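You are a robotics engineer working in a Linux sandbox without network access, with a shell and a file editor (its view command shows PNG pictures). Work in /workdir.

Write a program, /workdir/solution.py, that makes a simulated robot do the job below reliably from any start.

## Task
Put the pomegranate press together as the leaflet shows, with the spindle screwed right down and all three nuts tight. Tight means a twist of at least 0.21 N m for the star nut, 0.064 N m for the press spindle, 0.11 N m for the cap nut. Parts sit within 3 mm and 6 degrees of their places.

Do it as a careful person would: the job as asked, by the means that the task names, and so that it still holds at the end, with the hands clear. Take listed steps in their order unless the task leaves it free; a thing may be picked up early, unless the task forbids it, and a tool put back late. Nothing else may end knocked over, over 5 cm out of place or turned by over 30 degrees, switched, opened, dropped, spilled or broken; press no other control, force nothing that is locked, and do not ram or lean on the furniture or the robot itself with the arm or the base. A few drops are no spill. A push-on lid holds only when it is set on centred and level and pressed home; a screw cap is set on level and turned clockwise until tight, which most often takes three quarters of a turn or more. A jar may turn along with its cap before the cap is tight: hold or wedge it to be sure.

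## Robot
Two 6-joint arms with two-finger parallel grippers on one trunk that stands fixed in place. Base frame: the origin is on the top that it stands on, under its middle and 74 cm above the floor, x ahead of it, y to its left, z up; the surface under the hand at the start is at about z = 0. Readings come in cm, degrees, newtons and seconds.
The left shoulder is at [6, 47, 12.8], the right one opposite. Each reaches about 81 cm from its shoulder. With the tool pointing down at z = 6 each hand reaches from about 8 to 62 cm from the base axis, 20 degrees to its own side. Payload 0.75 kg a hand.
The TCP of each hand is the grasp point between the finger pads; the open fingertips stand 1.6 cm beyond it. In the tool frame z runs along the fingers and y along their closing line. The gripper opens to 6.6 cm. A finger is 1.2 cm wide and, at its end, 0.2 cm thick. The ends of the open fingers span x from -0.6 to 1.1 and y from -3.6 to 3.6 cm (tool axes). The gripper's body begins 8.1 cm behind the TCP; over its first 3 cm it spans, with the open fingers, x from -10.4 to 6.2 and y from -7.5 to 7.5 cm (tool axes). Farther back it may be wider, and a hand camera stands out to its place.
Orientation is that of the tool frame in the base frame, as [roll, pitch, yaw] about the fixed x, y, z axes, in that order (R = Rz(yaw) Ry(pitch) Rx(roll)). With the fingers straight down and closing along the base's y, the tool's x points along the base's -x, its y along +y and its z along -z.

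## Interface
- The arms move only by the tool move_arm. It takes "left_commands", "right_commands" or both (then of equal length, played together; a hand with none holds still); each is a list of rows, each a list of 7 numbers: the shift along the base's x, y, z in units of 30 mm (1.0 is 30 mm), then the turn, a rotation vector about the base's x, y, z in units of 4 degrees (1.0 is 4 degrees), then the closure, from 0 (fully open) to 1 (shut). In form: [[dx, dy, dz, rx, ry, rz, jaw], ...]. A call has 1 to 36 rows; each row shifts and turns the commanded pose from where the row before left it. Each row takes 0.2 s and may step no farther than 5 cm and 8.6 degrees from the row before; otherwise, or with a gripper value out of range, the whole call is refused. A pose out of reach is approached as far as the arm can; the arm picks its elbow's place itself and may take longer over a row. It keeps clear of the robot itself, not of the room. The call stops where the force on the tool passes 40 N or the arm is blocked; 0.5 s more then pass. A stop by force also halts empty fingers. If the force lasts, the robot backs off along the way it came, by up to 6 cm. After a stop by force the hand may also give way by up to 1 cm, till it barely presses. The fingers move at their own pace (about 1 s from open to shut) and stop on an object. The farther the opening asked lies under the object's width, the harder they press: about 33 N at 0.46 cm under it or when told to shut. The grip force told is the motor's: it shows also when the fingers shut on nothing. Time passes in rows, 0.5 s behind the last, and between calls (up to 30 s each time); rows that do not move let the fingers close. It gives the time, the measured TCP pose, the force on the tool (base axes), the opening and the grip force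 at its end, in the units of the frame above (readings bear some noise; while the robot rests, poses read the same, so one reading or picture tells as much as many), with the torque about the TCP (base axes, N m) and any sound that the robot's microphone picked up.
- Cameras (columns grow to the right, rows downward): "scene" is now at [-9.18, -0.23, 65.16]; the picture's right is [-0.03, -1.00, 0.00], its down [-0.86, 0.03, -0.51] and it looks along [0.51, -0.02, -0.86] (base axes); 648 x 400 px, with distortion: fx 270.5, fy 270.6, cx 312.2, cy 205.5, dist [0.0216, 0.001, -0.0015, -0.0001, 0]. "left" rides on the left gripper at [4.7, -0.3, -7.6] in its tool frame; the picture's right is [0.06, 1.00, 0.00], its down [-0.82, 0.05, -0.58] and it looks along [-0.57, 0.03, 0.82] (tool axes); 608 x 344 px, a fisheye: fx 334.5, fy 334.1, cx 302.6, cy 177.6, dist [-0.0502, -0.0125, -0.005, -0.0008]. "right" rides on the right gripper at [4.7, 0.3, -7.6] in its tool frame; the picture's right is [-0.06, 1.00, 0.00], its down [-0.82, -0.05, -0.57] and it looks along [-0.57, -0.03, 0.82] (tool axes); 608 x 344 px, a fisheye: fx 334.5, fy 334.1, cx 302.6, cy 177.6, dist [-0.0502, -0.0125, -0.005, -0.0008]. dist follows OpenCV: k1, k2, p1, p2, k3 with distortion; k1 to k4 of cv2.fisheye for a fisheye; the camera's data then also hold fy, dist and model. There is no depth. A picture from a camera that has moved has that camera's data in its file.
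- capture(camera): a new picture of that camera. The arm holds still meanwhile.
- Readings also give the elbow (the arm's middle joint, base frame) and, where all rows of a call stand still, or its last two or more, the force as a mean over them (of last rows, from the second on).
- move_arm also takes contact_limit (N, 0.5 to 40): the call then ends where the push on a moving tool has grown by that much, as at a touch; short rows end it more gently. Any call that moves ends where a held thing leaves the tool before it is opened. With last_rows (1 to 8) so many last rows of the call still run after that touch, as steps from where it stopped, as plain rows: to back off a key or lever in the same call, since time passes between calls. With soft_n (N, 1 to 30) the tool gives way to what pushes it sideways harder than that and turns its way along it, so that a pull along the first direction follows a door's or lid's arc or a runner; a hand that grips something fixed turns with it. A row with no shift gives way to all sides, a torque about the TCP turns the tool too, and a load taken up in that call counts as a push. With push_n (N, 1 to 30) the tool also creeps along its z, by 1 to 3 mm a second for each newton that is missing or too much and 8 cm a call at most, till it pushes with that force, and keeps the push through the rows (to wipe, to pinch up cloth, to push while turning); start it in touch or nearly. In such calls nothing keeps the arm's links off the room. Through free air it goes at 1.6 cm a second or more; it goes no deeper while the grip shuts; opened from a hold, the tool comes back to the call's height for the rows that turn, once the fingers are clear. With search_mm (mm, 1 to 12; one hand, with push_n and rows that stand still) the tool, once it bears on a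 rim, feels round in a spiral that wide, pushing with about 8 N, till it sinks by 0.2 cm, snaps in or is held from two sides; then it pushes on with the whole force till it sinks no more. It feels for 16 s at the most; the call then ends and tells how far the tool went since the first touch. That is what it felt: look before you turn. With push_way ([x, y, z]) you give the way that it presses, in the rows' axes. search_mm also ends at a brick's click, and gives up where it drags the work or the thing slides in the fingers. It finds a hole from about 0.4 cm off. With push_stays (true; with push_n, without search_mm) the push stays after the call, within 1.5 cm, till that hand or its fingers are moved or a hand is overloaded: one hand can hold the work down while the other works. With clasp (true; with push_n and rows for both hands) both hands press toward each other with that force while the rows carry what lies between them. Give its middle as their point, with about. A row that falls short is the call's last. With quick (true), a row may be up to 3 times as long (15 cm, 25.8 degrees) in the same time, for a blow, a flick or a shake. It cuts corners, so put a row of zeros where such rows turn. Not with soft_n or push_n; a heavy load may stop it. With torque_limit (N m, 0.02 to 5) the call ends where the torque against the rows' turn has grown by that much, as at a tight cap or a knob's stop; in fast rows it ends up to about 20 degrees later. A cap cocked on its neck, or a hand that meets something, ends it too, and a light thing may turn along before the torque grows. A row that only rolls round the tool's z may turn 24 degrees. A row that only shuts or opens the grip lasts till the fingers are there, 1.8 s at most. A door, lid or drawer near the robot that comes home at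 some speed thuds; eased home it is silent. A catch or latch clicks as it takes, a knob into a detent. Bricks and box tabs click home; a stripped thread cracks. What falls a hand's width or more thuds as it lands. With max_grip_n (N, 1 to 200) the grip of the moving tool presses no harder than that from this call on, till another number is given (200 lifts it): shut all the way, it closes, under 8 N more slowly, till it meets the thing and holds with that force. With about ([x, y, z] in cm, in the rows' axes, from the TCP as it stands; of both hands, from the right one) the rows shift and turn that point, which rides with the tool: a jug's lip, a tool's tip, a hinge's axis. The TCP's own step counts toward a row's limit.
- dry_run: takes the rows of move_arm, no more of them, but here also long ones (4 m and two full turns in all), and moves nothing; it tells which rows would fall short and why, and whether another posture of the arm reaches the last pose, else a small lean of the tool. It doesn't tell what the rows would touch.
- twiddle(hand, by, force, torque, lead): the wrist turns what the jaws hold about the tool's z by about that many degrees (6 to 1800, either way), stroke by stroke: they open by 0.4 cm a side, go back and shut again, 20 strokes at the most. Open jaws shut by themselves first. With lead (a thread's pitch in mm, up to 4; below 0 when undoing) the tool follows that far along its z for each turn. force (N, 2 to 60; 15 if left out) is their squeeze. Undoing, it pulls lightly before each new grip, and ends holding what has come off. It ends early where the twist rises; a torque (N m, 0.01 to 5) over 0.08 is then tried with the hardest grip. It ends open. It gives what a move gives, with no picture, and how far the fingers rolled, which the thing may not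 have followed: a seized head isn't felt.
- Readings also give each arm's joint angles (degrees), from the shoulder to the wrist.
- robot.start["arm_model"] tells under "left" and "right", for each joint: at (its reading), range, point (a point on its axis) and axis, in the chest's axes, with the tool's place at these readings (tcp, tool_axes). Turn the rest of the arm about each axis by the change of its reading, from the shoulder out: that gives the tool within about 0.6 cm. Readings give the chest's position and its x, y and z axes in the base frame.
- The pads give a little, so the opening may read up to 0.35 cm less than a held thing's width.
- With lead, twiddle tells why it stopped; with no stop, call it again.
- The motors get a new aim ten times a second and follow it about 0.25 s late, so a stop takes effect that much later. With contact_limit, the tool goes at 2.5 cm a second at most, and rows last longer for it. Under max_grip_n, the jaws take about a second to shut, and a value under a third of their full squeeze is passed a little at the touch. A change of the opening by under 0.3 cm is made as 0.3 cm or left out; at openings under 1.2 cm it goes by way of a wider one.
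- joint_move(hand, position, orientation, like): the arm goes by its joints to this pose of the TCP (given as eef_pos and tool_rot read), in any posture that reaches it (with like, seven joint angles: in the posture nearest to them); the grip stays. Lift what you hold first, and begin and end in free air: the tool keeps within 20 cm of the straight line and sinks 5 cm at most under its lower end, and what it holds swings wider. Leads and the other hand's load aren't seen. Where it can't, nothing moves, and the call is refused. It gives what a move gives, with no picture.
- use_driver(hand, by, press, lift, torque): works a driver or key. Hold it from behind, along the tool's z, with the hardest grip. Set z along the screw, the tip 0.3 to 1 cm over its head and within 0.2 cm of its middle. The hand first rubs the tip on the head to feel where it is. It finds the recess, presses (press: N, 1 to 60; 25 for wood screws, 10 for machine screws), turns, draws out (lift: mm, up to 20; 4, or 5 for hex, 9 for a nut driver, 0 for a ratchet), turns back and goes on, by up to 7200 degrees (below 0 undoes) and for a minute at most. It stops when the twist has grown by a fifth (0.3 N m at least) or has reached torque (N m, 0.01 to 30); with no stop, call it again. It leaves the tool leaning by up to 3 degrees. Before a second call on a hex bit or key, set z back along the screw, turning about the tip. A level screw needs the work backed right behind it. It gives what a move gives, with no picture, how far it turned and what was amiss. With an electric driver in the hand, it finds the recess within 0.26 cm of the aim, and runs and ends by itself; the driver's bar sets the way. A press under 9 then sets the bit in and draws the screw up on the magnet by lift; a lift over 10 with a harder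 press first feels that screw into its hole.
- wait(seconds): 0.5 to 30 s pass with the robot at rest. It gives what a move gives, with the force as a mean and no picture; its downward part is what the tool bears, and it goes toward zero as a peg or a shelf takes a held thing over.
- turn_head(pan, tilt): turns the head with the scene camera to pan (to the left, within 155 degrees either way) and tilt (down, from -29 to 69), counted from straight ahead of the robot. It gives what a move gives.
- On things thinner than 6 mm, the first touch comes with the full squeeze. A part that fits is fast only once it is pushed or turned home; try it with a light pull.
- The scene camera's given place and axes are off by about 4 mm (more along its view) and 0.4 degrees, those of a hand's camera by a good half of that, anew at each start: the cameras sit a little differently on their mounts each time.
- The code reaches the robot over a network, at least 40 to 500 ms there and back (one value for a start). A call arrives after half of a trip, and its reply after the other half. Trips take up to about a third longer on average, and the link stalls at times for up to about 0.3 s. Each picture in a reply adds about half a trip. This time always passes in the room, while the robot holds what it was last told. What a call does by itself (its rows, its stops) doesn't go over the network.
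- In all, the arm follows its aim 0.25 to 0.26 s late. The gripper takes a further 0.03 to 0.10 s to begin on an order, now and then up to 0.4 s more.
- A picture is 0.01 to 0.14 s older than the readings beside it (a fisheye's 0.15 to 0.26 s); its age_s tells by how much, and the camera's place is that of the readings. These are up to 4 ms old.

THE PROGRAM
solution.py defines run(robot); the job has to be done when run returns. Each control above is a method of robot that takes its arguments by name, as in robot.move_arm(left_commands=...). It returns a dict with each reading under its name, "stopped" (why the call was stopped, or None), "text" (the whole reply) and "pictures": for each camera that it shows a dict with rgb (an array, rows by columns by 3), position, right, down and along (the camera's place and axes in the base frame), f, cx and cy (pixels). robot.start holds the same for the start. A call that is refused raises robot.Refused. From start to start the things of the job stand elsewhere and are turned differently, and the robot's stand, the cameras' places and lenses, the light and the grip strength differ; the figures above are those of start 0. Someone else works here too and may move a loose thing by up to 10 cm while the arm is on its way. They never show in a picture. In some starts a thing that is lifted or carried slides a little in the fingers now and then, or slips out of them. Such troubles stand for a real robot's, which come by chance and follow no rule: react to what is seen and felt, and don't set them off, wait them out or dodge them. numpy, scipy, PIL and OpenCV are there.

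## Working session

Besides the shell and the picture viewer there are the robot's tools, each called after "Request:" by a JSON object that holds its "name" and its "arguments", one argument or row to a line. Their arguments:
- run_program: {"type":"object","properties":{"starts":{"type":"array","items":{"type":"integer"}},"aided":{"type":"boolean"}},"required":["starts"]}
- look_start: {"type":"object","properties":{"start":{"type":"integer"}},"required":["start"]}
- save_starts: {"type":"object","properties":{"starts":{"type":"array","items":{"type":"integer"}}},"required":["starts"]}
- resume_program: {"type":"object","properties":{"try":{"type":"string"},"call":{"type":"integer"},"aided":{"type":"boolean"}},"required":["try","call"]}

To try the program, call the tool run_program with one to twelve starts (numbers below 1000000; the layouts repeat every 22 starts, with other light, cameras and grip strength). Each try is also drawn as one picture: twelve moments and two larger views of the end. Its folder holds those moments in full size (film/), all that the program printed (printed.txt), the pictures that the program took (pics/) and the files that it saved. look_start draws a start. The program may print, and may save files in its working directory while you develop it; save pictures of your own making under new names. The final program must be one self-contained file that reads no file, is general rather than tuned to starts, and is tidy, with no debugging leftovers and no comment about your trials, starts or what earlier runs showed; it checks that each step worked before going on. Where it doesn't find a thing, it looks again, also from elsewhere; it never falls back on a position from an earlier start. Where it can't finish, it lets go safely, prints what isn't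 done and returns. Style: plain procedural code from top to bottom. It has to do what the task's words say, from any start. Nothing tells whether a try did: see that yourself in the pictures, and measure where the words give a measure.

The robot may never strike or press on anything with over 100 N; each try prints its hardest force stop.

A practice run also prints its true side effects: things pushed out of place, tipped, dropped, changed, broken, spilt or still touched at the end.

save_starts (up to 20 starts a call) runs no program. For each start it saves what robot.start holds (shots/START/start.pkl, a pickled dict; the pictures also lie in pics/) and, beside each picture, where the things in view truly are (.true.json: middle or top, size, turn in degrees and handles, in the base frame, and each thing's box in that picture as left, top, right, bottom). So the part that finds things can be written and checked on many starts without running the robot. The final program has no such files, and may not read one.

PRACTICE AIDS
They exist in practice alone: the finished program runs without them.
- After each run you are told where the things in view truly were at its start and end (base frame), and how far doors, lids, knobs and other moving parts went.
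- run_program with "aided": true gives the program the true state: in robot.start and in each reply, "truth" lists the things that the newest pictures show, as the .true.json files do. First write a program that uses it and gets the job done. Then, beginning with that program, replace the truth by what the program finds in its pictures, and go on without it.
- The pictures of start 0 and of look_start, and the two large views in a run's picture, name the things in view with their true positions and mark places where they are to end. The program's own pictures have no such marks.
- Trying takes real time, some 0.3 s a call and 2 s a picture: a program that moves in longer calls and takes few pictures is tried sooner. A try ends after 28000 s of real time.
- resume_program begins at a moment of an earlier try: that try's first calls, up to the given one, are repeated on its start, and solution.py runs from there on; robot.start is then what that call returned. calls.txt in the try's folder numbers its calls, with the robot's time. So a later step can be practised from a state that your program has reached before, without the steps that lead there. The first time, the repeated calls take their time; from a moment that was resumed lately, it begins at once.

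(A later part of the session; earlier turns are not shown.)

```bash
cd /workdir; ls; wc -l src/*; ls runs | tail -30
```

```text
both.sh
build.py
dv.py
e1.py
e2.py
e3.py
e4.py
e5.py
e6.py
ed.py
fits
fm.py
ghost.py
lg.py
lu.sh
lu0.py
lu1.py
lu2.py
m1.py
m2.py
m3.py
mont.py
mt.py
old
pics
plot.py
q1.py
q2.py
q3.py
q4.py
q5.py
q6.py
rp.py
runs
shots
solution.py
sp0.py
sp1.py
sp2.py
sp3.py
sp4.py
sp5.py
sp6.py
sp7.py
src
st.py
stack.py
start0
t1.py
t2.py
t3.py
t4.py
t5.py
t6.py
t7.py
t_base.py
t_err.py
t_err2.py
t_fing.py
t_lag.py
t_p1.py
t_p2.py
t_parts.py
t_plan.py
top.py
tr.py
v
z1.py
z10.py
z2.py
z3.py
z4.py
z5.py
z6.py
z7.py
z8.py
z9.py
      0 src/__pycache__
    148 src/a_geo.py
    117 src/b_solid.py
     66 src/c_arm.py
    154 src/d_fit.py
    166 src/e_parts.py
    158 src/f_room.py
    220 src/g_move.py
    161 src/h_look.py
    411 src/i_find.py
    191 src/j_take.py
    341 src/k_put.py
    125 src/l_move.py
    160 src/m_run.py
     89 src/x_bot.py
     93 src/x_cal.py
     12 src/x_cam.py
     46 src/x_dev.py
     33 src/x_kin.py
     92 src/x_tail.py
     33 src/x_view.py
   2816 total
019_start64
019_start65
020_start10
020_start17
020_start2
020_start4
021_start66
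021_start68
021_start70
021_start73
021_start75
021_start76
021_start81
021_start83
022_start83
023_start100
023_start101
023_start103
023_start104
023_start106
023_start109
023_start88
023_start89
023_start93
023_start95
023_start97
023_start98
024_start104
025_start104
026_start104wc: src/__pycache__: Is a directory
```

```bash
cd /workdir; cat src/k_put.py
```

```text
from j_take import *
# ---------------------------------------------------------------- putting parts on

GOOD_MATCH, POOR_MATCH = 0.3, 0.15
WITH_PLAY = ("cup", "catcher", "disc", "basket", "plunger")


def measure_held(job, arm, view, radius):
    """Fits the held part to a picture. It may sit as before, have slid a little or have swung between the pads."""
    hold, start = arm.load.parent, arm.load.parent.T
    match, doubt = agreement(view, [arm.load], []), 0.95 if radius > 0.5 else 0.75
    found = [(match, match, start)]
    tries = [((0.1, 0.05, 0.1, 0.5, 0.4, 2), radius, 0, doubt), ((0.2, 0.1, 0.2, 1.5, 3, 3), radius, 0, 0.85 * doubt)]
    tries += [((0.4, 0.1, 0.4, 3, 3, 3), 1.0, swing, 0.62) for swing in (0, -7, 7, -15, 15, -25, 25)]
    for sigma, reach, swing, weight in tries:
        if len(found) > 2 and best_of(found)[1] > GOOD_MATCH:
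            break
        hold.prior = hold.T = start @ nod(swing)
        hold.sigma = np.array(sigma)
        match = search(view, hold, [arm.load], [], reach, (-4, 0, 4) if is_keyed(arm.load) else (0,))
        found.append((match * weight, match, hold.T))
    _, match, hold.T = best_of(found)
    hold.sigma = np.zeros(6)
    return match


def aim_view(view, thing):
    """For a part with one guide, the edges near that guide count most."""
    view.focus = None if thing is None or is_keyed(thing) else apply(thing.holder.T, (*thing.seat[:2], thing.spec.entry))


def measure_base(job, arm, view, radius):
    """Fits the base, with the parts on it, to a picture. Where it fits badly, it may have been pushed aside."""
    base, found = job.things["base"], []
    start = flat(*base.T[:2, 3], 0, yaw_of(base.T))
    tries = [(radius, (0,), 0.5, 1)] if radius < 0.3 else [(radius, range(-6, 7, 3), 3, 1), (3.0, range(-18, 19, 3), 6, 0.85)]
    aim_view(view, arm.load)
    for reach, turns, turn, weight in tries:
        parts = [frame(part.T, (*[0.12 if part.kind in WITH_PLAY else 0.05] * 2, 0.05, 0, 0, 0.5 * is_keyed(part)), base, part.shape)
                 for part in with_parts(job, base)[1:]]
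        base.prior = base.T = start
        base.sigma = np.array([reach, reach, 0.12, 0.25, 0.25, turn])
        match = search(view, base, [base] + parts, [arm.load] if arm.load else [], reach, turns)
        found.append((match * weight * (weight == 1 or match > GOOD_MATCH), match, base.T))
        if match > GOOD_MATCH or tilt_of(world(view.camera)) < 125:
            break
    _, match, base.T = best_of(found)
    base.sigma, view.focus = np.zeros(6), None
    return match


def lined_up(arm):
    """The tool's pose that has the held part on its seat, with the least turn from how it is now."""
    thing = arm.load
    return thing.holder.T @ flat(*thing.seat, turn_on_seat(thing)) @ inv(in_hand(arm))


def height_over(arm, T):
    """How far the held part is above the place that it has with the tool at T."""
    return -miss(arm, T, in_hand(arm)[:3, 3])[2]


def wiggle(job, arm, start, end, radius, twist=0.0):
    """Goes from one pose to another close by while the wrist swings the held part round in a rosette."""
    point, t = in_hand(arm)[:3, 3], np.linspace(0, 1, 32 if radius < 0.2 else 64)
    swing, angle = radius * np.sin(np.pi * t) ** 0.7, 0.74 * np.arange(len(t))
    offsets = np.c_[swing * np.cos(angle), swing * np.sin(angle), twist * np.sin(4 * np.pi * t)]
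    J = np.array([-miss(arm, hand_pose(arm), point, arm.q + 0.1 * np.eye(6)[j])[[0, 1, 5]] for j in (3, 4, 5)]).T / 0.1
    path = arm.q + np.linspace(fine_step(arm, start, point), fine_step(arm, end, point), len(t))
    path[:, 3:] += np.clip(np.linalg.solve(J, offsets.T).T, -20, 20)
    follow(job, arm, list(path), free=False)


def lower(job, arm, T, height, first_radius=0.0):
    """Takes the held part down to a height over its place, feeling round where it catches. False if it stays caught."""
    for radius in (first_radius, 0.22, 0.33, 0.45):
        if radius:
            twist = 7 * radius * (arm.load.kind in ("pan", "bar", "grip"))
            wiggle(job, arm, raised(T, height_over(arm, T) - 0.05), raised(T, height), radius, twist)
        else:
            slide(job, arm, raised(T, height), 0.4, free=False)
        print('   down', round(height, 2), radius, round(height_over(arm, T), 2), miss(arm, T, in_hand(arm)[:3, 3])[:2], job.reply[arm.side + '_force'])  #DBG
        if height_over(arm, T) < max(height, -0.05) + (0.33 if 0 < radius < 0.2 else 0.45):
            return True
    return False


def carry_over(job, arm, wrist=None):
    """Brings the held part over its seat, if asked with the wrist's roll near some angle."""
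    thing = arm.load
    choices = [(score - (0 if wrist is None else abs(motor_angles(arm, T)[5] - wrist) / 60), T)
               for score, T in seat_choices(job, arm, thing, inv(in_hand(arm))) if score > -0.2]
    room = surroundings(job, arm)
    for _, T in sorted(choices, key=lambda choice: -choice[0])[:6]:
        if plan(arm, room, raised(T, thing.depth + HOVER), 0.9):
            return travel(job, arm, raised(T, thing.depth + HOVER))
    raise Trouble(f"the {thing.name} can't be brought to its place")


def look_past_load(job, arm, view):
    """A picture from a little aside, where more of the base and its parts show beside the held part."""
    here, room = hand_pose(arm), surroundings(job, arm)
    bodies = [job.things["bar"]] * 3 * job.things["bar"].done + with_parts(job, arm.load.holder)
    choices = []
    for shift in lattice((-12, 12), (-12, 12), (-6 * (arm.load.kind == "spindle"), 0), 3):
        if ease(arm, room, [shifted(here, shift)]) > 1.8:
            moved = [frame(shifted(world(body), -shift), shape=body.shape) for body in bodies if body.kind not in WITH_PLAY]
            shown = sum(len(visible_edges(view, body, [arm.load]).index) for body in moved)
            choices.append((np.log(shown + 20) - 0.025 * norm(shift), shifted(here, shift)))
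    if choices:
        approach(job, arm, best_of(choices)[1])
    return hand_view(job, arm)


def line_up(job, arm):
    """Brings the held part just over its guide. Gives the tool's pose with the part on its seat."""
    thing = arm.load
    hides_base = thing.kind in ("pan", "bar", "spindle")
    view = hand_view(job, arm)
    held = measure_held(job, arm, view, 0.7)
    base = measure_base(job, arm, look_past_load(job, arm, view) if hides_base else view, 0.8)
    print('  line up', round(held, 2), round(base, 2), as_six(thing.parent.T))  #DBG
    if held < 0.12 or base < 0.2:
        raise Trouble(f"the {thing.name} or its place is not seen as it should be")
    if hides_base or norm(miss(arm, lined_up(arm))[:2]) > 1:
        approach(job, arm, raised(lined_up(arm), thing.depth + HOVER))
    slide(job, arm, raised(lined_up(arm), thing.depth + 0.6), 0.5)
    view = hand_view(job, arm)
    thing.held_match = measure_held(job, arm, view, 0.25)
    if not is_keyed(thing):
        measure_base(job, arm, view, 0.25)
    debug_truth(job, arm)  #DBG
    T = lined_up(arm)
    settle(job, arm, raised(T, thing.depth + 0.3), in_hand(arm)[:3, 3])
    return T


def stages(thing, down_to):
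    """Heights over the seat by which the part is lowered, each with the swing that eases it past an edge there."""
    last, steps = down_to - 0.3, [(thing.depth - 0.7, 0.13)]
    if thing.spec.entry == ROD_TOP:
        steps += [(THREAD_END + 0.3 - thing.seat[2], 0), (THREAD_END - 0.6 - thing.seat[2], 0.16)]
    steps += [(height, 0) for height in np.arange(steps[-1][0] - 1.6, last + 0.5, -1.6)]
    steps = [step for step in steps if step[0] > last + 0.05]
    return steps + [(last, 0 if steps else 0.13)]


def stays_put(job, arm, height):
    """A part that has missed its guide tips or slides between the pads instead of going down."""
    thing, before = arm.load, in_hand(arm)
    match = measure_held(job, arm, hand_view(job, arm), 0.5)
    moved = inv(before) @ in_hand(arm)
    print('   level', round(match, 2), round(thing.held_match, 2), as_six(moved))  #DBG
    level = tilt_of(moved) < (4 if is_keyed(thing) else 9)
    return level and match > 0.55 * thing.held_match and height_over(arm, lined_up(arm)) < height + 0.55


def enter(job, arm, down_to):
    """Threads the held part onto its guide and lowers it to this height over its seat. Gives the seated pose."""
    thing = arm.load
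    first, *others = stages(thing, down_to)
    for _ in range(4):
        T = line_up(job, arm)
        entered = lower(job, arm, T, *first) and (not is_keyed(thing) or stays_put(job, arm, first[0]))
        entered = entered and all(lower(job, arm, T, *stage) for stage in others)
        if entered and (not thing.spec.slack or stays_put(job, arm, down_to - 0.3)):
            return T
        rise(job, arm, thing.depth + HOVER - height_over(arm, T))
    raise Trouble(f"the {thing.name} does not go into its place")


def centre_on_seat(job, arm, T):
    """Holds a part that has play on its seat just over the middle of that play."""
    point = in_hand(arm)[:3, 3]
    slide(job, arm, raised(T, min(height_over(arm, T), 0.3) + 0.2))
    view = hand_view(job, arm)
    measure_held(job, arm, view, 0.25)
    measure_base(job, arm, view, 0.25)
    debug_truth(job, arm)  #DBG
    goal = shifted(T, (apply(lined_up(arm), point) - apply(T, point)) * (1, 1, 0))
    settle(job, arm, raised(goal, height_over(arm, T)), point, 0.04)
    print('   centred', miss(arm, goal, point), (goal - T)[:2, 3])  #DBG


def twist_of(job, arm):
    """The torque against turning clockwise."""
    return -float(np.dot(job.reply[arm.side + "_ft_torque"], hand_pose(arm)[:3, 2]))


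def find_square(job, arm):
    """Lowers the grip onto the spindle's square and turns it there till it drops over it."""
    T = enter(job, arm, 1.5)
    slide(job, arm, raised(T, 0.6), 0.4, free=False)
    top = max(height_over(arm, T), 1.15)
    for _ in range(27):
        if height_over(arm, T) < top - 0.3 or twist_of(job, arm) > 0.16:
            break
        before, T = T, T @ in_hand(arm) @ spin(-7) @ inv(in_hand(arm))
        wiggle(job, arm, raised(before, top - 0.6), raised(T, top - 0.7), 0.11)
        print('   keying', round(top, 2), round(height_over(arm, T), 2), round(miss(arm, T)[5], 1), round(twist_of(job, arm), 2))  #DBG
    if not lower(job, arm, lined_up(arm) @ spin(-1), -0.3):
        raise Trouble("the grip does not go over the square")
    return T


def put_on(job, arm):
    """Puts the held part on the base and lets go of it."""
    thing = arm.load
    if thing.kind == "grip":
        carry_over(job, arm, wrist=-60)
        T = find_square(job, arm)
    else:
        carry_over(job, arm)
        T = enter(job, arm, thing.spec.slack)
    if thing.kind in WITH_PLAY:
        centre_on_seat(job, arm, T)
    else:
        relax(job, arm)
    put_on_seat(thing)
    arm.load = None
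    set_gap(job, arm, thing.spec.opening - 0.6)
    rise(job, arm, 3)


def measure_seated(job, arm, thing):
    """Fits the base and a part on it to a new picture. Gives the part's match and its pose on the base."""
    view, found = hand_view(job, arm), []
    thing.parent = None
    if measure_base(job, arm, view, 0.4) > POOR_MATCH:
        for height in (0, 0.6, 1.2):
            body = frame(raised(flat(*thing.seat, yaw_of(thing.T)), height), parent=thing.holder, shape=thing.shape)
            body.name = thing.name  #DBG
            body.sigma = np.array([0.1, 0.1, 0.4, 1, 1, 0 if thing.kind in ROUND else 10])
            others = [other for other in with_parts(job, thing.holder) if other is not thing]
            match = search(view, body, [body], others, 0.4, ANY_TURN.get(thing.kind, (0,)))
            found.append((match * (1 if height <= thing.spec.slack else 0.8), body.T))
    thing.parent = thing.holder
    print('  seated', *[f'{m:.2f}@{T[2, 3] - thing.seat[2]:.2f}' for m, T in found], best_of(found + [(0, thing.T)])[1][:2, 3] - thing.seat[:2], truly(job, thing))  #DBG
    return best_of(found + [(0, thing.T)])


def check_seated(job, arm, thing):
    """Makes sure, if need be from several sides, that the part is on its seat. If it is not, it counts as loose again."""
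    looks, turn = [], yaw_of(thing.T)
    for side in (None, 0, 70, -70):
        if side is not None:
            middle = middle_of(thing.shape, world(thing))
            bring_camera(job, arm, middle, 18, tool_pose(middle, bearing(middle - SHOULDER[arm.side]) + side))
        match, T = measure_seated(job, arm, thing)
        height = T[2, 3] - thing.seat[2]
        in_place = -0.6 < height < thing.spec.slack + 0.55 and tilt_of(T) < 4
        in_place &= norm(T[:2, 3] - thing.seat[:2]) < 0.45 and not (is_keyed(thing) and abs(wrap(yaw_of(T) - turn)) > 5)
        looks.append((match, T))
        if in_place and match > (0.18 if side is None else POOR_MATCH):
            thing.T = flat(*thing.seat, turn if is_keyed(thing) else yaw_of(T))
            thing.T = raised(thing.T, max(height, 0) * (thing.kind in THREADS))
            return
    match, T = best_of(looks)
    thing.T, thing.parent, thing.seen = thing.holder.T @ T, None, match > 0.22
    thing.measured = thing.seen
    raise Trouble(f"the {thing.name} is not on its seat")


# ---------------------------------------------------------------- screwing

STROKE = 150.0
THREADS = {"star": Record(tight=0.21, height=1.85), "spindle": Record(tight=0.064, height=5.8),
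           "cap": Record(tight=0.11, height=2.0)}


def upright_over(arm, thing, xy):
    """The tool's pose for turning a screwed part whose axis is at xy on the base."""
    point = (*xy, thing.seat[2] + THREADS[thing.kind].height)
    poses = [thing.holder.T @ tool_pose(point, azimuth) for azimuth in (90, -90)]
    poses = [(-abs(q[5]), T) for T in poses for q in [motor_angles(arm, T)] if within_limits(q)]
    if not poses:
        raise Trouble(f"the {thing.name} is out of reach")
    return best_of(poses)[1]


def straddle(job, arm, thing):
    """Puts the open fingers round a screwed part, with the wrist's axis on the part's."""
    set_gap(job, arm, thing.spec.width + 1.5)
    approach(job, arm, raised(upright_over(arm, thing, thing.seat[:2]), 3.5))
    if not arm.aim_known:
        regain_aim(job, arm)
    for height in (1.0, 0.0):
        match, T = measure_seated(job, arm, thing)
        trusted = match > 0.2 and norm(T[:2, 3] - thing.seat[:2]) < 0.35
        goal = raised(upright_over(arm, thing, T[:2, 3] if trusted else thing.seat[:2]), height)
        slide(job, arm, goal, 0.5)
        settle(job, arm, goal, (0, 0, 0.7), 0.05 + 0.1 * height)
    relax(job, arm)


def run_down(job, arm, thing):
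    """Turns the part in long strokes till it meets its seat. The light grip slips there before the base can turn."""
    spec = thing.spec
    for _ in range(11):
        roll(job, arm, -STROKE - arm.q[5])
        close_on(job, arm, thing, spec, 15 / spec.width)
        free = roll(job, arm, STROKE - arm.q[5], torque_limit=0.06)
        print('   stroke', round(arm.q[5]), arm.gap, round(twist_of(job, arm), 2), job.reply[arm.side + '_force'], job.reply[arm.side + '_finger_force'])  #DBG
        set_gap(job, arm, spec.width + 1.1)
        if not free:
            break


def tighten(job, arm, thing, wanted):
    """Turns on in small steps with a hard grip, bearing down so that the base stays put. Gives the twist reached."""
    close_on(job, arm, thing, thing.spec, 200)
    follow(job, arm, [motor_angles(arm, raised(hand_pose(arm), -0.5))], free=False)
    twists, reached = [0.0, 0.0], 0.0
    for step in range(16):
        roll(job, arm, 3)
        twists.append(twist_of(job, arm))
        reached = max(reached, np.mean(twists[-3:]))
        if reached >= wanted or (step > 8 and reached < 0.08):
            break
    print('   tighten', round(reached, 2), np.array(twists[2:]), arm.gap, job.reply[arm.side + '_force'], job.reply[arm.side + '_finger_force'])  #DBG
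    relax(job, arm)
    set_gap(job, arm, thing.spec.width + 1.5)
    return reached


def screw_down(job, arm, thing):
    """Screws a part that rests on its thread right down. The twist aimed at allows for the wrist's own friction."""
    tight, twist, snug = THREADS[thing.kind].tight, 0.0, False
    for _ in range(10):
        straddle(job, arm, thing)
        if snug:
            twist = tighten(job, arm, thing, tight + 0.1)
        else:
            run_down(job, arm, thing)
        rise(job, arm, 3.5)
        snug = not snug or twist > 0.1
        if twist > tight + 0.075:
            thing.T = flat(*thing.seat, yaw_of(thing.T))
            measure_seated(job, arm, thing)  #DBG
            return
    raise Trouble(f"the {thing.name} does not get tight")
```

```bash
cd /workdir; cat src/m_run.py src/l_move.py src/j_take.py
```

```text
from l_move import *
# ---------------------------------------------------------------- the job

STEPS = ["cup", "catcher", "pan", "disc", "basket", "plunger", "tube 1", "tube 2", "bar", "washer 1", "washer 2",
         "star 1", "star 2", "spindle", "grip", "cap"]


def new_thing(name, holder):
    kind = name.split()[0]
    thing = frame(flat(WALL, 0), shape=SHAPES[kind])
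    vars(thing).update(name=name, kind=kind, number=int(name.endswith("2")), holder=holder, seen=False, measured=False,
                       racked=kind in ("tube", "washer"), not_at=[], failed=[], done=False)
    return thing


def new_job(robot):
    base = new_thing("base", None)
    things = {"base": base, **{name: new_thing(name, base) for name in ["leaflet", "rack"] + STEPS}}
    return Record(robot=robot, reply=robot.start, arms={side: new_arm(robot.start, side) for side in SHOULDER},
                  things=things, clutter=[(35, 0, 70, ROD_TOP)], head_shift=np.zeros(3), edge=0.0)


def look_round(job):
    """Takes both arms out of the way and finds what is on the table."""
    for arm in job.arms.values():
        park(job, arm)
    for pan in (-30, 20, 0):
        if pan == 0 or not all(job.things[kind].seen for kind in LARGE):
            view = head_view(job, pan)
            survey(job, view)
    print('  survey', job.scores, [name for name, thing in job.things.items() if not thing.seen])  #DBG
    return view


def get_ready(job):
    """Finds everything, and calibrates the right arm and the head's camera on the base."""
    base, right = job.things["base"], job.arms["right"]
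    for arm in job.arms.values():
        if not arm.aim_known:
            regain_aim(job, arm)
        park(job, arm)
    view = head_view(job)
    survey(job, view)
    if not all(job.things[kind].seen for kind in ("base", "leaflet", "rack")):
        view = look_round(job)
    if not base.seen:
        raise Trouble("the base is not to be seen")
    print('  survey', job.scores, [name for name, thing in job.things.items() if not thing.seen])  #DBG
    calibrate_mount(job, right)
    before = base.T
    calibrate_arm(job, right, base, 7)
    shift = (base.T - before)[:3, 3] * (1, 1, 0)
    if norm(shift) < 2.5:
        job.head_shift += shift
        for other in [view.camera] + [thing for thing in job.things.values() if thing is not base and thing.seen]:
            other.T = shifted(other.T, shift)
    sweep(job, [job.things[name] for name in STEPS], 5)
    map_clutter(job, view)


def find(job, thing):
    """Looks for a part that has not been seen yet, or was not where it had been."""
    if thing.kind != "spindle":
        look_round(job)
    sweep(job, [thing], 20)
    if not thing.seen:
        thing.not_at.clear()
        raise Trouble(f"the {thing.name} is not to be found")
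    look_round(job)


def move_aside(job, thing, score):
    """Takes the part to a place on the table where the right hand gets a better hold of it, if there is one."""
    right, left = job.arms["right"], job.arms["left"]
    park(job, right)
    giver = left if thing.T[1, 3] > -10 else right
    if not giver.calibrated:
        calibrate_mount(job, giver)
        calibrate_arm(job, giver, thing, 5)
    holds = [thing.spec] + [BY_THE_SHAFT] * (thing.kind == "spindle")
    better, way = best_of([choose_handover(job, giver, thing, spec) for spec in holds])
    print('  handover', giver.side, round(better, 2), way and (way[0].width, way[2][:2, 3]))  #DBG
    if better > max(score, 0):
        spec, T, place = way
        take(job, giver, thing, spec, T)
        set_down(job, giver, place)
        park(job, left)


def fetch(job, arm, thing):
    """Gets the part into the hand, so that it can be put on its seat."""
    if not thing.seen:
        find(job, thing)
    set_goal(thing)
    job.clutter = [post for post in job.clutter if norm(post[:2] - middle_of(thing.shape, thing.T)[:2]) > 5]
    score, T = choose_grasp(job, arm, thing, thing.T)
    print('  grasp', round(score, 2))  #DBG
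    if score < 0.6:
        move_aside(job, thing, score)
        score, T = choose_grasp(job, arm, thing, thing.T)
    if score <= 0:
        raise Trouble(f"the {thing.name} can't be taken")
    take(job, arm, thing, thing.spec, T)


def fit_part(job, thing):
    """Goes on with a part from wherever it is now: on the table, in the hand or on its seat."""
    arm = job.arms["right"]
    if is_loose(thing):
        if thing.name == "tube 1":
            draw_base_near(job, arm)
        fetch(job, arm, thing)
    if arm.load is thing:
        put_on(job, arm)
    check_seated(job, arm, thing)
    if thing.kind in THREADS:
        screw_down(job, arm, thing)
    thing.done = True


def free_hands(job):
    """Stands whatever is still held on the table, and takes the hands away."""
    for arm in job.arms.values():
        if arm.load is not None:
            rise(job, arm, 3)
            for place in table_places(job, arm.load, [arm]):
                score, place = put_choice(job, arm, arm.load, inv(in_hand(arm)), place)
                if score > 1:
                    set_down(job, arm, place)
                    break
        elif arm.jaw == 1:
            set_gap(job, arm, min(arm.gap + 1.2, FULL_GAP))
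        park(job, arm)


def keep_trying(job, step, *arguments):
    """Does a step, and after trouble begins it afresh. False if it does not work."""
    for attempt in range(8):
        try:
            if attempt:
                free_hands(job)
                look_round(job)
            step(job, *arguments)
            return True
        except Trouble as trouble:
            print(f"Trouble: {trouble}.")
    return False


def run(robot):
    job = new_job(robot)
    if keep_trying(job, get_ready):
        mark(job, 'ready')  #DBG
        for name in STEPS:
            if not keep_trying(job, fit_part, job.things[name]):
                break
            mark(job, name)  #DBG
    keep_trying(job, free_hands)
    left_over = [name for name in STEPS if not job.things[name].done]
    print("Not fitted: " + ", ".join(left_over) + "." if left_over else "The press is put together.")
from k_put import *
# ---------------------------------------------------------------- moving things on the table


def free_places(job, things, places, margin):
    """Those of the places (moves of the things) that keep this far from all else, with the room that is left."""
    others = [other for other in job.things.values() if other.seen and not any(other is thing for thing in things)
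              and not any(other is arm.load for arm in job.arms.values())]
    posts = np.array(ROBOT_POSTS + job.clutter + [post for other in others for post in posts_of(other)])
    own = np.array([post for thing in things for post in posts_of(thing)])
    found = []
    for move in places:
        xy = apply(move, own[:, :3] * (1, 1, 0))[:, :2]
        gap = (norm(xy[:, None] - posts[:, :2]) - posts[:, 2] - own[:, 2:3]).min()
        gap = min(gap, (xy[:, 1] - own[:, 2]).min() - job.edge)
        if gap > margin:
            found.append((gap, move))
    return found


def table_places(job, thing, arms):
    """Free places on the table for the part, those that suit these arms best first."""
    rest = LOOKS[thing.kind].rest if thing.lying else np.eye(4)
    model = frame(rest, shape=thing.shape)
    turns = range(0, 360, 30) if thing.lying or is_keyed(thing) else (0,)
    moves = [flat(x, y, 0, turn) for x in np.arange(10, 46, 1.5) for y in np.arange(-48, 19, 1.5) for turn in turns]
    strain = lambda T: max(abs(norm((T[:3, 3] - SHOULDER[arm.side])[:2]) - 36) - 3 * (arm.side == "left") for arm in arms)
    thing.seen = False
    places = free_places(job, [model], [move for move in moves if strain(move) < 30], 1.0)
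    thing.seen = True
    places = [move @ rest for gap, move in sorted(places, key=lambda place: strain(place[1]) - 2.5 * min(place[0], 4))]
    return places[:12] + places[12:300:7]


def put_choice(job, arm, thing, grasp, place):
    """The best way to stand the part at a place with this grasp: (ease, the part's pose)."""
    room = surroundings(job, arm, [thing], thing.spec.opening, load=False)
    poses = [place @ spin(turn) for turn in range(0, 360, 360 if is_keyed(thing) else 15 if thing.lying else 30)]
    return best_of([(ease(arm, room, [raised(T @ grasp, h) for h in (0, 3, 7)]), T) for T in poses])


def choose_handover(job, giver, thing, spec):
    """A pose for the giver to take the part, and a place on the table from which the right arm can put it on."""
    taker = job.arms["right"]
    leans = (90, -90, 70, -70, 110, -110, 130, -130, 50, -50) if thing.lying else (0, 10, 20, -10, 30, -20, 40, -30)
    picks = [(*best_of(pick_choices(job, giver, thing, spec, grasp_pose(spec, grip, lean), thing.T)), rank)
             for rank, lean in enumerate(leans) for grip in spec.grips]
    picks = sorted([(score * 0.9 ** rank, T) for score, T, rank in picks if score > 0], key=lambda pick: -pick[0])[:12]
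    choices = []
    for place in table_places(job, thing, [giver, taker]) if picks else []:
        ways = [(min(score, put), T, there) for score, T in picks
                for put, there in [put_choice(job, giver, thing, inv(thing.T) @ T, place)]]
        score, T, there = best_of(ways)
        if score > 0:
            choices.append((min(score, choose_grasp(job, taker, thing, there)[0]), (spec, T, there)))
            if choices[-1][0] > 2.2 - 0.05 * len(choices):
                break
    return best_of(choices)


def set_down(job, arm, place):
    """Stands the held part on the table at this pose and lets go of it."""
    thing = arm.load
    travel(job, arm, raised(place @ inv(in_hand(arm)), 4))
    measure_held(job, arm, hand_view(job, arm), 0.6)
    goal = place @ inv(in_hand(arm))
    settle(job, arm, raised(goal, 1.2), tolerance=0.3)
    slide(job, arm, raised(goal, -0.35), 0.3, free=False)
    relax(job, arm)
    thing.T, thing.parent, arm.load = shifted(place, (world(thing) - place)[:3, 3] * (1, 1, 0)), None, None
    set_gap(job, arm, thing.spec.opening)
    rise(job, arm, 3)


def base_strain(T):
    """By how much a base at T is too far off for the right arm to screw its parts on."""
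    away = norm(apply(T, [(RODS[0], 0, 0), (RODS[1], 0, 0), (0, 0, 0)])[:, :2] - SHOULDER["right"][:2])
    return (away - (51.5, 51.5, 48.5)).max()


def choose_drag(job, arm):
    """A pose for the tool on a rod, and a move that brings the base within easy reach."""
    base = job.things["base"]
    centre, spec = pose(base.T[:3, 3]), PARTS["tube"]
    moves = [centre @ flat(x, y, 0, turn) @ inv(centre) for x, y, _ in lattice((-10, 4), (-10, 4), (0, 0), 1) for turn in range(-20, 21, 10)]
    moves = [move for move in moves if base_strain(move @ base.T) < -0.7]
    cost = lambda move: norm(apply(move, base.T[:3, 3]) - base.T[:3, 3]) + abs(yaw_of(move)) / 4
    moves = sorted(free_places(job, with_parts(job, base), moves, 0.0), key=lambda place: cost(place[1]) - 2 * min(place[0], 2.5))
    room, far = surroundings(job, arm, gap=2.6), surroundings(job, arm, with_parts(job, base), 2.6)
    rod = min(RODS, key=lambda x: norm(apply(base.T, (x, 0, 0)) - SHOULDER[arm.side]))
    for _, move in moves[:5]:
        poses = [(base.T @ grasp_pose(spec, (rod, 0, z, azimuth), lean), z)
                 for z, lean in ((9.5, 35), (9.5, -35), (11, 20), (13, 0)) for azimuth in range(0, 360, 15)]
        pull = unit(apply(move, apply(base.T, (rod, 0, 0))) - apply(base.T, (rod, 0, 0)))
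        choices = [(min(ease(arm, room, [raised(T, h) for h in (0, 4, 22 - z)]), ease(arm, far, [move @ T])), T, z) for T, z in poses]
        _, T = best_of([(score + abs(T[:3, 1] @ pull) - 0.2 * z, T) for score, T, z in choices if score > 0])
        if T is not None:
            return T, move
    raise Trouble("the base can't be brought within reach")


def draw_base_near(job, arm):
    """Slides the base by one of its rods where it stands too far off."""
    base = job.things["base"]
    for _ in range(3):
        if base_strain(base.T) < 0:
            return
        T, move = choose_drag(job, arm)
        grasp = inv(base.T) @ T
        set_gap(job, arm, 2.6)
        travel(job, arm, raised(T, 22 - T[2, 3]))
        measure_base(job, arm, hand_view(job, arm), 0.7)
        T = base.T @ grasp
        slide(job, arm, T, 0.6)
        settle(job, arm, T, tolerance=0.15)
        set_gap(job, arm, 0)
        slide(job, arm, move @ T, 0.2)
        set_gap(job, arm, 2.6)
        base.T = hand_pose(arm) @ inv(grasp)
        rise(job, arm, 22 - T[2, 3])
        print('  dragged', as_six(move @ T @ inv(grasp))[[0, 1, 5]], end=' ')  #DBG
        match = follow_base(job, hand_view(job, arm), 2.5, range(-20, 21, 4))
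        print(round(match, 2), as_six(base.T)[[0, 1, 5]], base_strain(base.T))  #DBG
        if match < 0.25:
            raise Trouble("the base is not where it was drawn")
from i_find import *
# ---------------------------------------------------------------- how each part is held and where it goes


def part(width, pinch, grips, seats, entry, turn=15, force=200, opening=2.0, leans=(0, 10, 20, 30, 40, -10, -20),
         lift=1.5, slack=0.0):
    """width: across the fingers; pinch: the point between the pads that does the gripping; grips: (x, y, z, azimuth) on
    the part; seats: its places on the base; entry: the height at which it meets its guide; turn: its symmetry;
    slack: how far over its seat it is let go."""
    return Record(width=width, pinch=np.array(pinch, float), grips=grips, seats=seats, entry=entry, turn=turn,
                  force=force, opening=min(width + opening, FULL_GAP), leans=leans, lift=lift, slack=slack)


def on_rods(z):
    return [(x, 0, z) for x in RODS]


BESIDE_EARS = [(*xy, 1.2, bearing(xy) + side) for xy in circle(4.56, 12)[[1, 5, 7, 11]] for side in (-90, 90)]
SLANTS = (45, 55, 35, 65, 25, -45, -55, -35, -65)
PARTS = {
    "cup": part(4.72, (0.3, 0, 0.5), [(0, 0, 2.9, 0)], [(*CUP_RING, 1.4)], 1.7, force=12),
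    "catcher": part(5.42, (0.3, 0, 0.7), [(0, 0, 1.9, 0)], [(*CUP_RING, 3.65)], 5.4, force=12),
    "pan": part(0.24, (0.4, 0, 1.05), BESIDE_EARS, [(0, 0, 6.2)], ROD_TOP, turn=360, leans=(0, 10, -10, 20)),
    "disc": part(5.44, (0.4, 0, 1.25), [(0, 0, 0.65, 0)], [(0, 0, 6.62)], 7.5, force=20, leans=(0, 8, -8)),
    "basket": part(0.23, (0.3, 0, 0.5), [(0, 2.95, 4.6, 0), (0, -2.95, 4.6, 0)], [(0, 0, 6.62)], 7.85),
    "plunger": part(1.6, (0.3, 0, 0.5), [(0, 0, 5.0, 0)], [(0, 0, 7.82)], 12.15, force=20),
    "tube": part(1.6, (0.3, 0, 0.5), [(0, 0, 5.2, 0), (0, 0, 7.5, 0)], on_rods(6.62), ROD_TOP, lift=3.5),
    "bar": part(3.18, (0.3, 0, 0.7), [(x, 0, 1.3, 0) for x in (0, -3, 3)], [(0, 0, 15.72)], ROD_TOP, turn=180),
    "washer": part(1.6, (0.45, 0, 1.3), [(0, 0, 0.1, 0)], on_rods(17.5), ROD_TOP, opening=1.2, slack=1.1),
    "star": part(3.0, (0.2, 0, 0.9), [(0, 0, 1.15, 90)], on_rods(17.7), ROD_TOP, turn=60, force=20, opening=1.6,
                 leans=(0, 10, -10, 20), slack=0.9),
    "spindle": part(2.6, (0.3, 0, 0.9), [(0, 0, 5.0, 0)], [(0, 0, 13.8)], 17.5, opening=1.4, leans=SLANTS, lift=3.5,
                    slack=1.5),
    "grip": part(5.6, (0.3, 0, 1.25), [(0, 0, 0.65, 0)], [(0, 0, 19.8)], 22.0, turn=30, force=20, leans=(0, 8, -8)),
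    "cap": part(2.2, (0.3, 0, 1.15), [(0, 0, 0.85, 0)], [(0, 0, 21.0)], 22.0, leans=(0, 10, -10), slack=0.65),
    "lying tube": part(1.6, (0.3, 0, 1.15), [(0, 0, 5.2, 0)], on_rods(6.62), ROD_TOP, leans=SLANTS, lift=2.5),
}
BY_THE_SHAFT = part(1.13, (0.4, 0, 1.15), [(0, 0, z, 0) for z in (2.6, 1.9, 1.2)], [], 0, opening=1.0, lift=2.5)
HOVER = 1.8


def set_goal(thing):
    """Chooses how the part is to be held and where it goes, by how it stands now."""
    thing.lying = tilt_of(world(thing)) > 45 or thing.kind == "spindle"
    thing.spec = PARTS.get("lying " * thing.lying + thing.kind, PARTS[thing.kind])
    thing.seat = thing.spec.seats[thing.number]
    thing.depth = thing.spec.entry - thing.seat[2]


# ---------------------------------------------------------------- taking parts up


def grasp_pose(spec, grip, lean):
    """The tool's pose in the part's axes."""
    return tool_pose(grip[:3], grip[3], lean) @ pose(-spec.pinch)


def ease(arm, room, poses, floor=0.0):
    """How comfortable a set of tool poses is: below zero if one of them is blocked or out of reach."""
    if poses[0][2, 2] > -0.3 or apply(poses[0], room.hand[:, :3])[:, 2].min() < floor + 0.22:
        return -9.0
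    angles = [motor_angles(arm, T) for T in poses]
    if not all(within_limits(q, 1.5) for q in angles):
        return -9.0
    slack = min(np.minimum(q - JOINT_LOW, JOINT_HIGH - q).min() for q in angles)
    gap = min(clearance(room, T) for T in poses)
    return gap + 0.1 if gap < 0.3 else min(gap, 1.5) + min(slack, 15) / 15 + 0.5 - max(abs(q[3]) for q in angles) / 180


def best_of(choices):
    return max(choices, key=lambda choice: choice[0], default=(-9, None))


def room_for(job, arm, thing, spec):
    """The surroundings of the open hand at a part. The fingers may reach into the pan once that is on the base."""
    pan = job.things["pan"]
    return surroundings(job, arm, [thing] + [pan] * pan.done, spec.opening, load=False)


def pick_choices(job, arm, thing, spec, grasp, place):
    """The tool's poses that take the part from this place with this grasp. Those that have failed count less."""
    room, floor = room_for(job, arm, thing, spec), min(apply(place, thing.shape.corners)[:, 2].min(), 0)
    choices = []
    for turn in range(0, 360, spec.turn):
        T = place @ spin(turn) @ grasp
        failures = sum(norm(as_six(inv(T) @ failed) / (3, 3, 3, 25, 25, 40)) < 1 for failed in thing.failed)
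        choices.append((ease(arm, room, [T, raised(T, 3), raised(T, 6)], floor) * 0.5 ** failures, T))
    return choices


def seat_choices(job, arm, thing, grasp):
    """The tool's poses that have the part on its seat with this grasp."""
    room = room_for(job, arm, thing, thing.spec)
    heights = np.linspace(1, thing.depth + HOVER, 4)
    turns = range(0, 360, thing.spec.turn if is_keyed(thing) else 15)
    poses = [thing.holder.T @ pose(thing.seat) @ spin(turn) @ grasp for turn in turns]
    return [(ease(arm, room, [raised(T, h) for h in heights]), T) for T in poses]


def choose_grasp(job, arm, thing, place):
    """The tool's pose that takes the part from this place so that it can be put on its seat."""
    spec, choices = thing.spec, []
    for rank, lean in enumerate(spec.leans):
        for order, grip in enumerate(spec.grips):
            grasp = grasp_pose(spec, grip, lean)
            score, T = best_of(pick_choices(job, arm, thing, spec, grasp, place))
            if score > 0:
                score = min(score, best_of(seat_choices(job, arm, thing, grasp))[0])
                choices.append((score * 0.9 ** rank * 0.99 ** order, T))
        if best_of(choices)[0] > 3 * 0.9 ** (rank + 1):
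            break
    return best_of(choices)


def neighbours(job, thing):
    centre = world(thing)[:3, 3]
    return [other for other in job.things.values() if other is not thing and other.seen
            and norm(world(other)[:3, 3] - centre) < 25]


def measure_loose(job, arm, thing, radius, turns=(0,)):
    """Fits a loose part to a new picture; it counts as lost if it isn't there."""
    view, others = hand_view(job, arm), neighbours(job, thing)
    match, T = match_on_table(view, thing, thing.T, others, radius, turns)
    colour = colour_match(view, thing.kind, T, others, job.edge)
    print('  look', round(match, 2), round(colour, 2), (T - thing.T)[:3, 3], round(wrap(yaw_of(T) - yaw_of(thing.T))))  #DBG
    if match < (0.19 if radius > 1 else 0.12) or match * colour < 0.03:
        raise lose_sight(thing)
    thing.T, thing.measured = T, True


def look_closely(job, arm, thing, T):
    """Measures the part from a pose like the one that is to take it."""
    set_gap(job, arm, FULL_GAP)
    if is_lying_spindle(thing):
        return measure_spindle(job, arm, thing)
    size = np.ptp(apply(thing.T, thing.shape.corners), axis=0).max()
    bring_camera(job, arm, middle_of(thing.shape, thing.T), 13 + 0.5 * size, T @ nod(max(0, 125 - tilt_of(T @ arm.mount))))
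    if tilt_of(thing.T) > 20:
        turns = (-10, -5, 0, 5, 10, 173, 180, 187)
    else:
        turns = (0,) if thing.kind in ROUND else ANY_TURN.get(thing.kind, (-10, -5, 0, 5, 10))
    measure_loose(job, arm, thing, 2.8, turns)


def take(job, arm, thing, spec, T):
    """Looks at the part, grips it with the tool at about this pose, and lifts it."""
    grasp = inv(thing.T) @ T
    look_closely(job, arm, thing, T)
    score, T = best_of([(score - 0.02 * norm(rotvec(other @ inv(T))), other)
                        for score, other in pick_choices(job, arm, thing, spec, grasp, thing.T) if score > -0.1])
    if T is None:
        raise Trouble(f"the {thing.name} can't be taken that way")
    thing.failed.append(T)
    grasp, before = inv(thing.T) @ T, thing.T
    set_gap(job, arm, spec.opening)
    top = apply(thing.T, thing.shape.corners)[:, 2].max()
    above = raised(T, max(top + 2.6 - T[2, 3], 2))
    approach(job, arm, above)
    settle(job, arm, above, tolerance=0.2)
    measure_loose(job, arm, thing, 0.8)
    T = raised(thing.T @ grasp, (before - thing.T)[2, 3] / 2)
    slide(job, arm, T, 0.5)
    settle(job, arm, T, spec.pinch, 0.12)
    measure_loose(job, arm, thing, 0.4)
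    print('  at grasp', (inv(hand_pose(arm)) @ thing.T - inv(grasp))[:3, 3], miss(arm, T))  #DBG
    if norm(miss(arm, T, spec.pinch)[:3]) > 0.6:
        raise Trouble(f"the hand does not get to the {thing.name}")
    pinch(job, arm, thing, spec, grasp)
    thing.failed.pop()
    thing.not_at.clear()
    rise(job, arm, spec.lift)


def close_on(job, arm, thing, spec, force):
    """Shuts the fingers, and makes sure that they have the part between them."""
    set_gap(job, arm, 0, force)
    if not max(spec.width - 0.45, 0.1) < arm.gap < spec.width + 0.45:
        set_gap(job, arm, spec.opening)
        raise Trouble(f"the fingers did not close on the {thing.name}")


def pinch(job, arm, thing, spec, grasp):
    """Takes hold of the part, which draws it into the middle between the fingers."""
    held = inv(hand_pose(arm)) @ world(thing)
    held[1, 3] -= apply(held @ grasp, spec.pinch)[1]
    close_on(job, arm, thing, spec, spec.force)
    print('  gap', arm.gap, job.reply[arm.side + '_finger_force'])  #DBG
    thing.parent, thing.racked, thing.measured = frame(pose(spec.pinch), parent=arm.hand), False, False
    thing.T = pose(-spec.pinch) @ held
    arm.load, arm.load_gap = thing, arm.gap
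```

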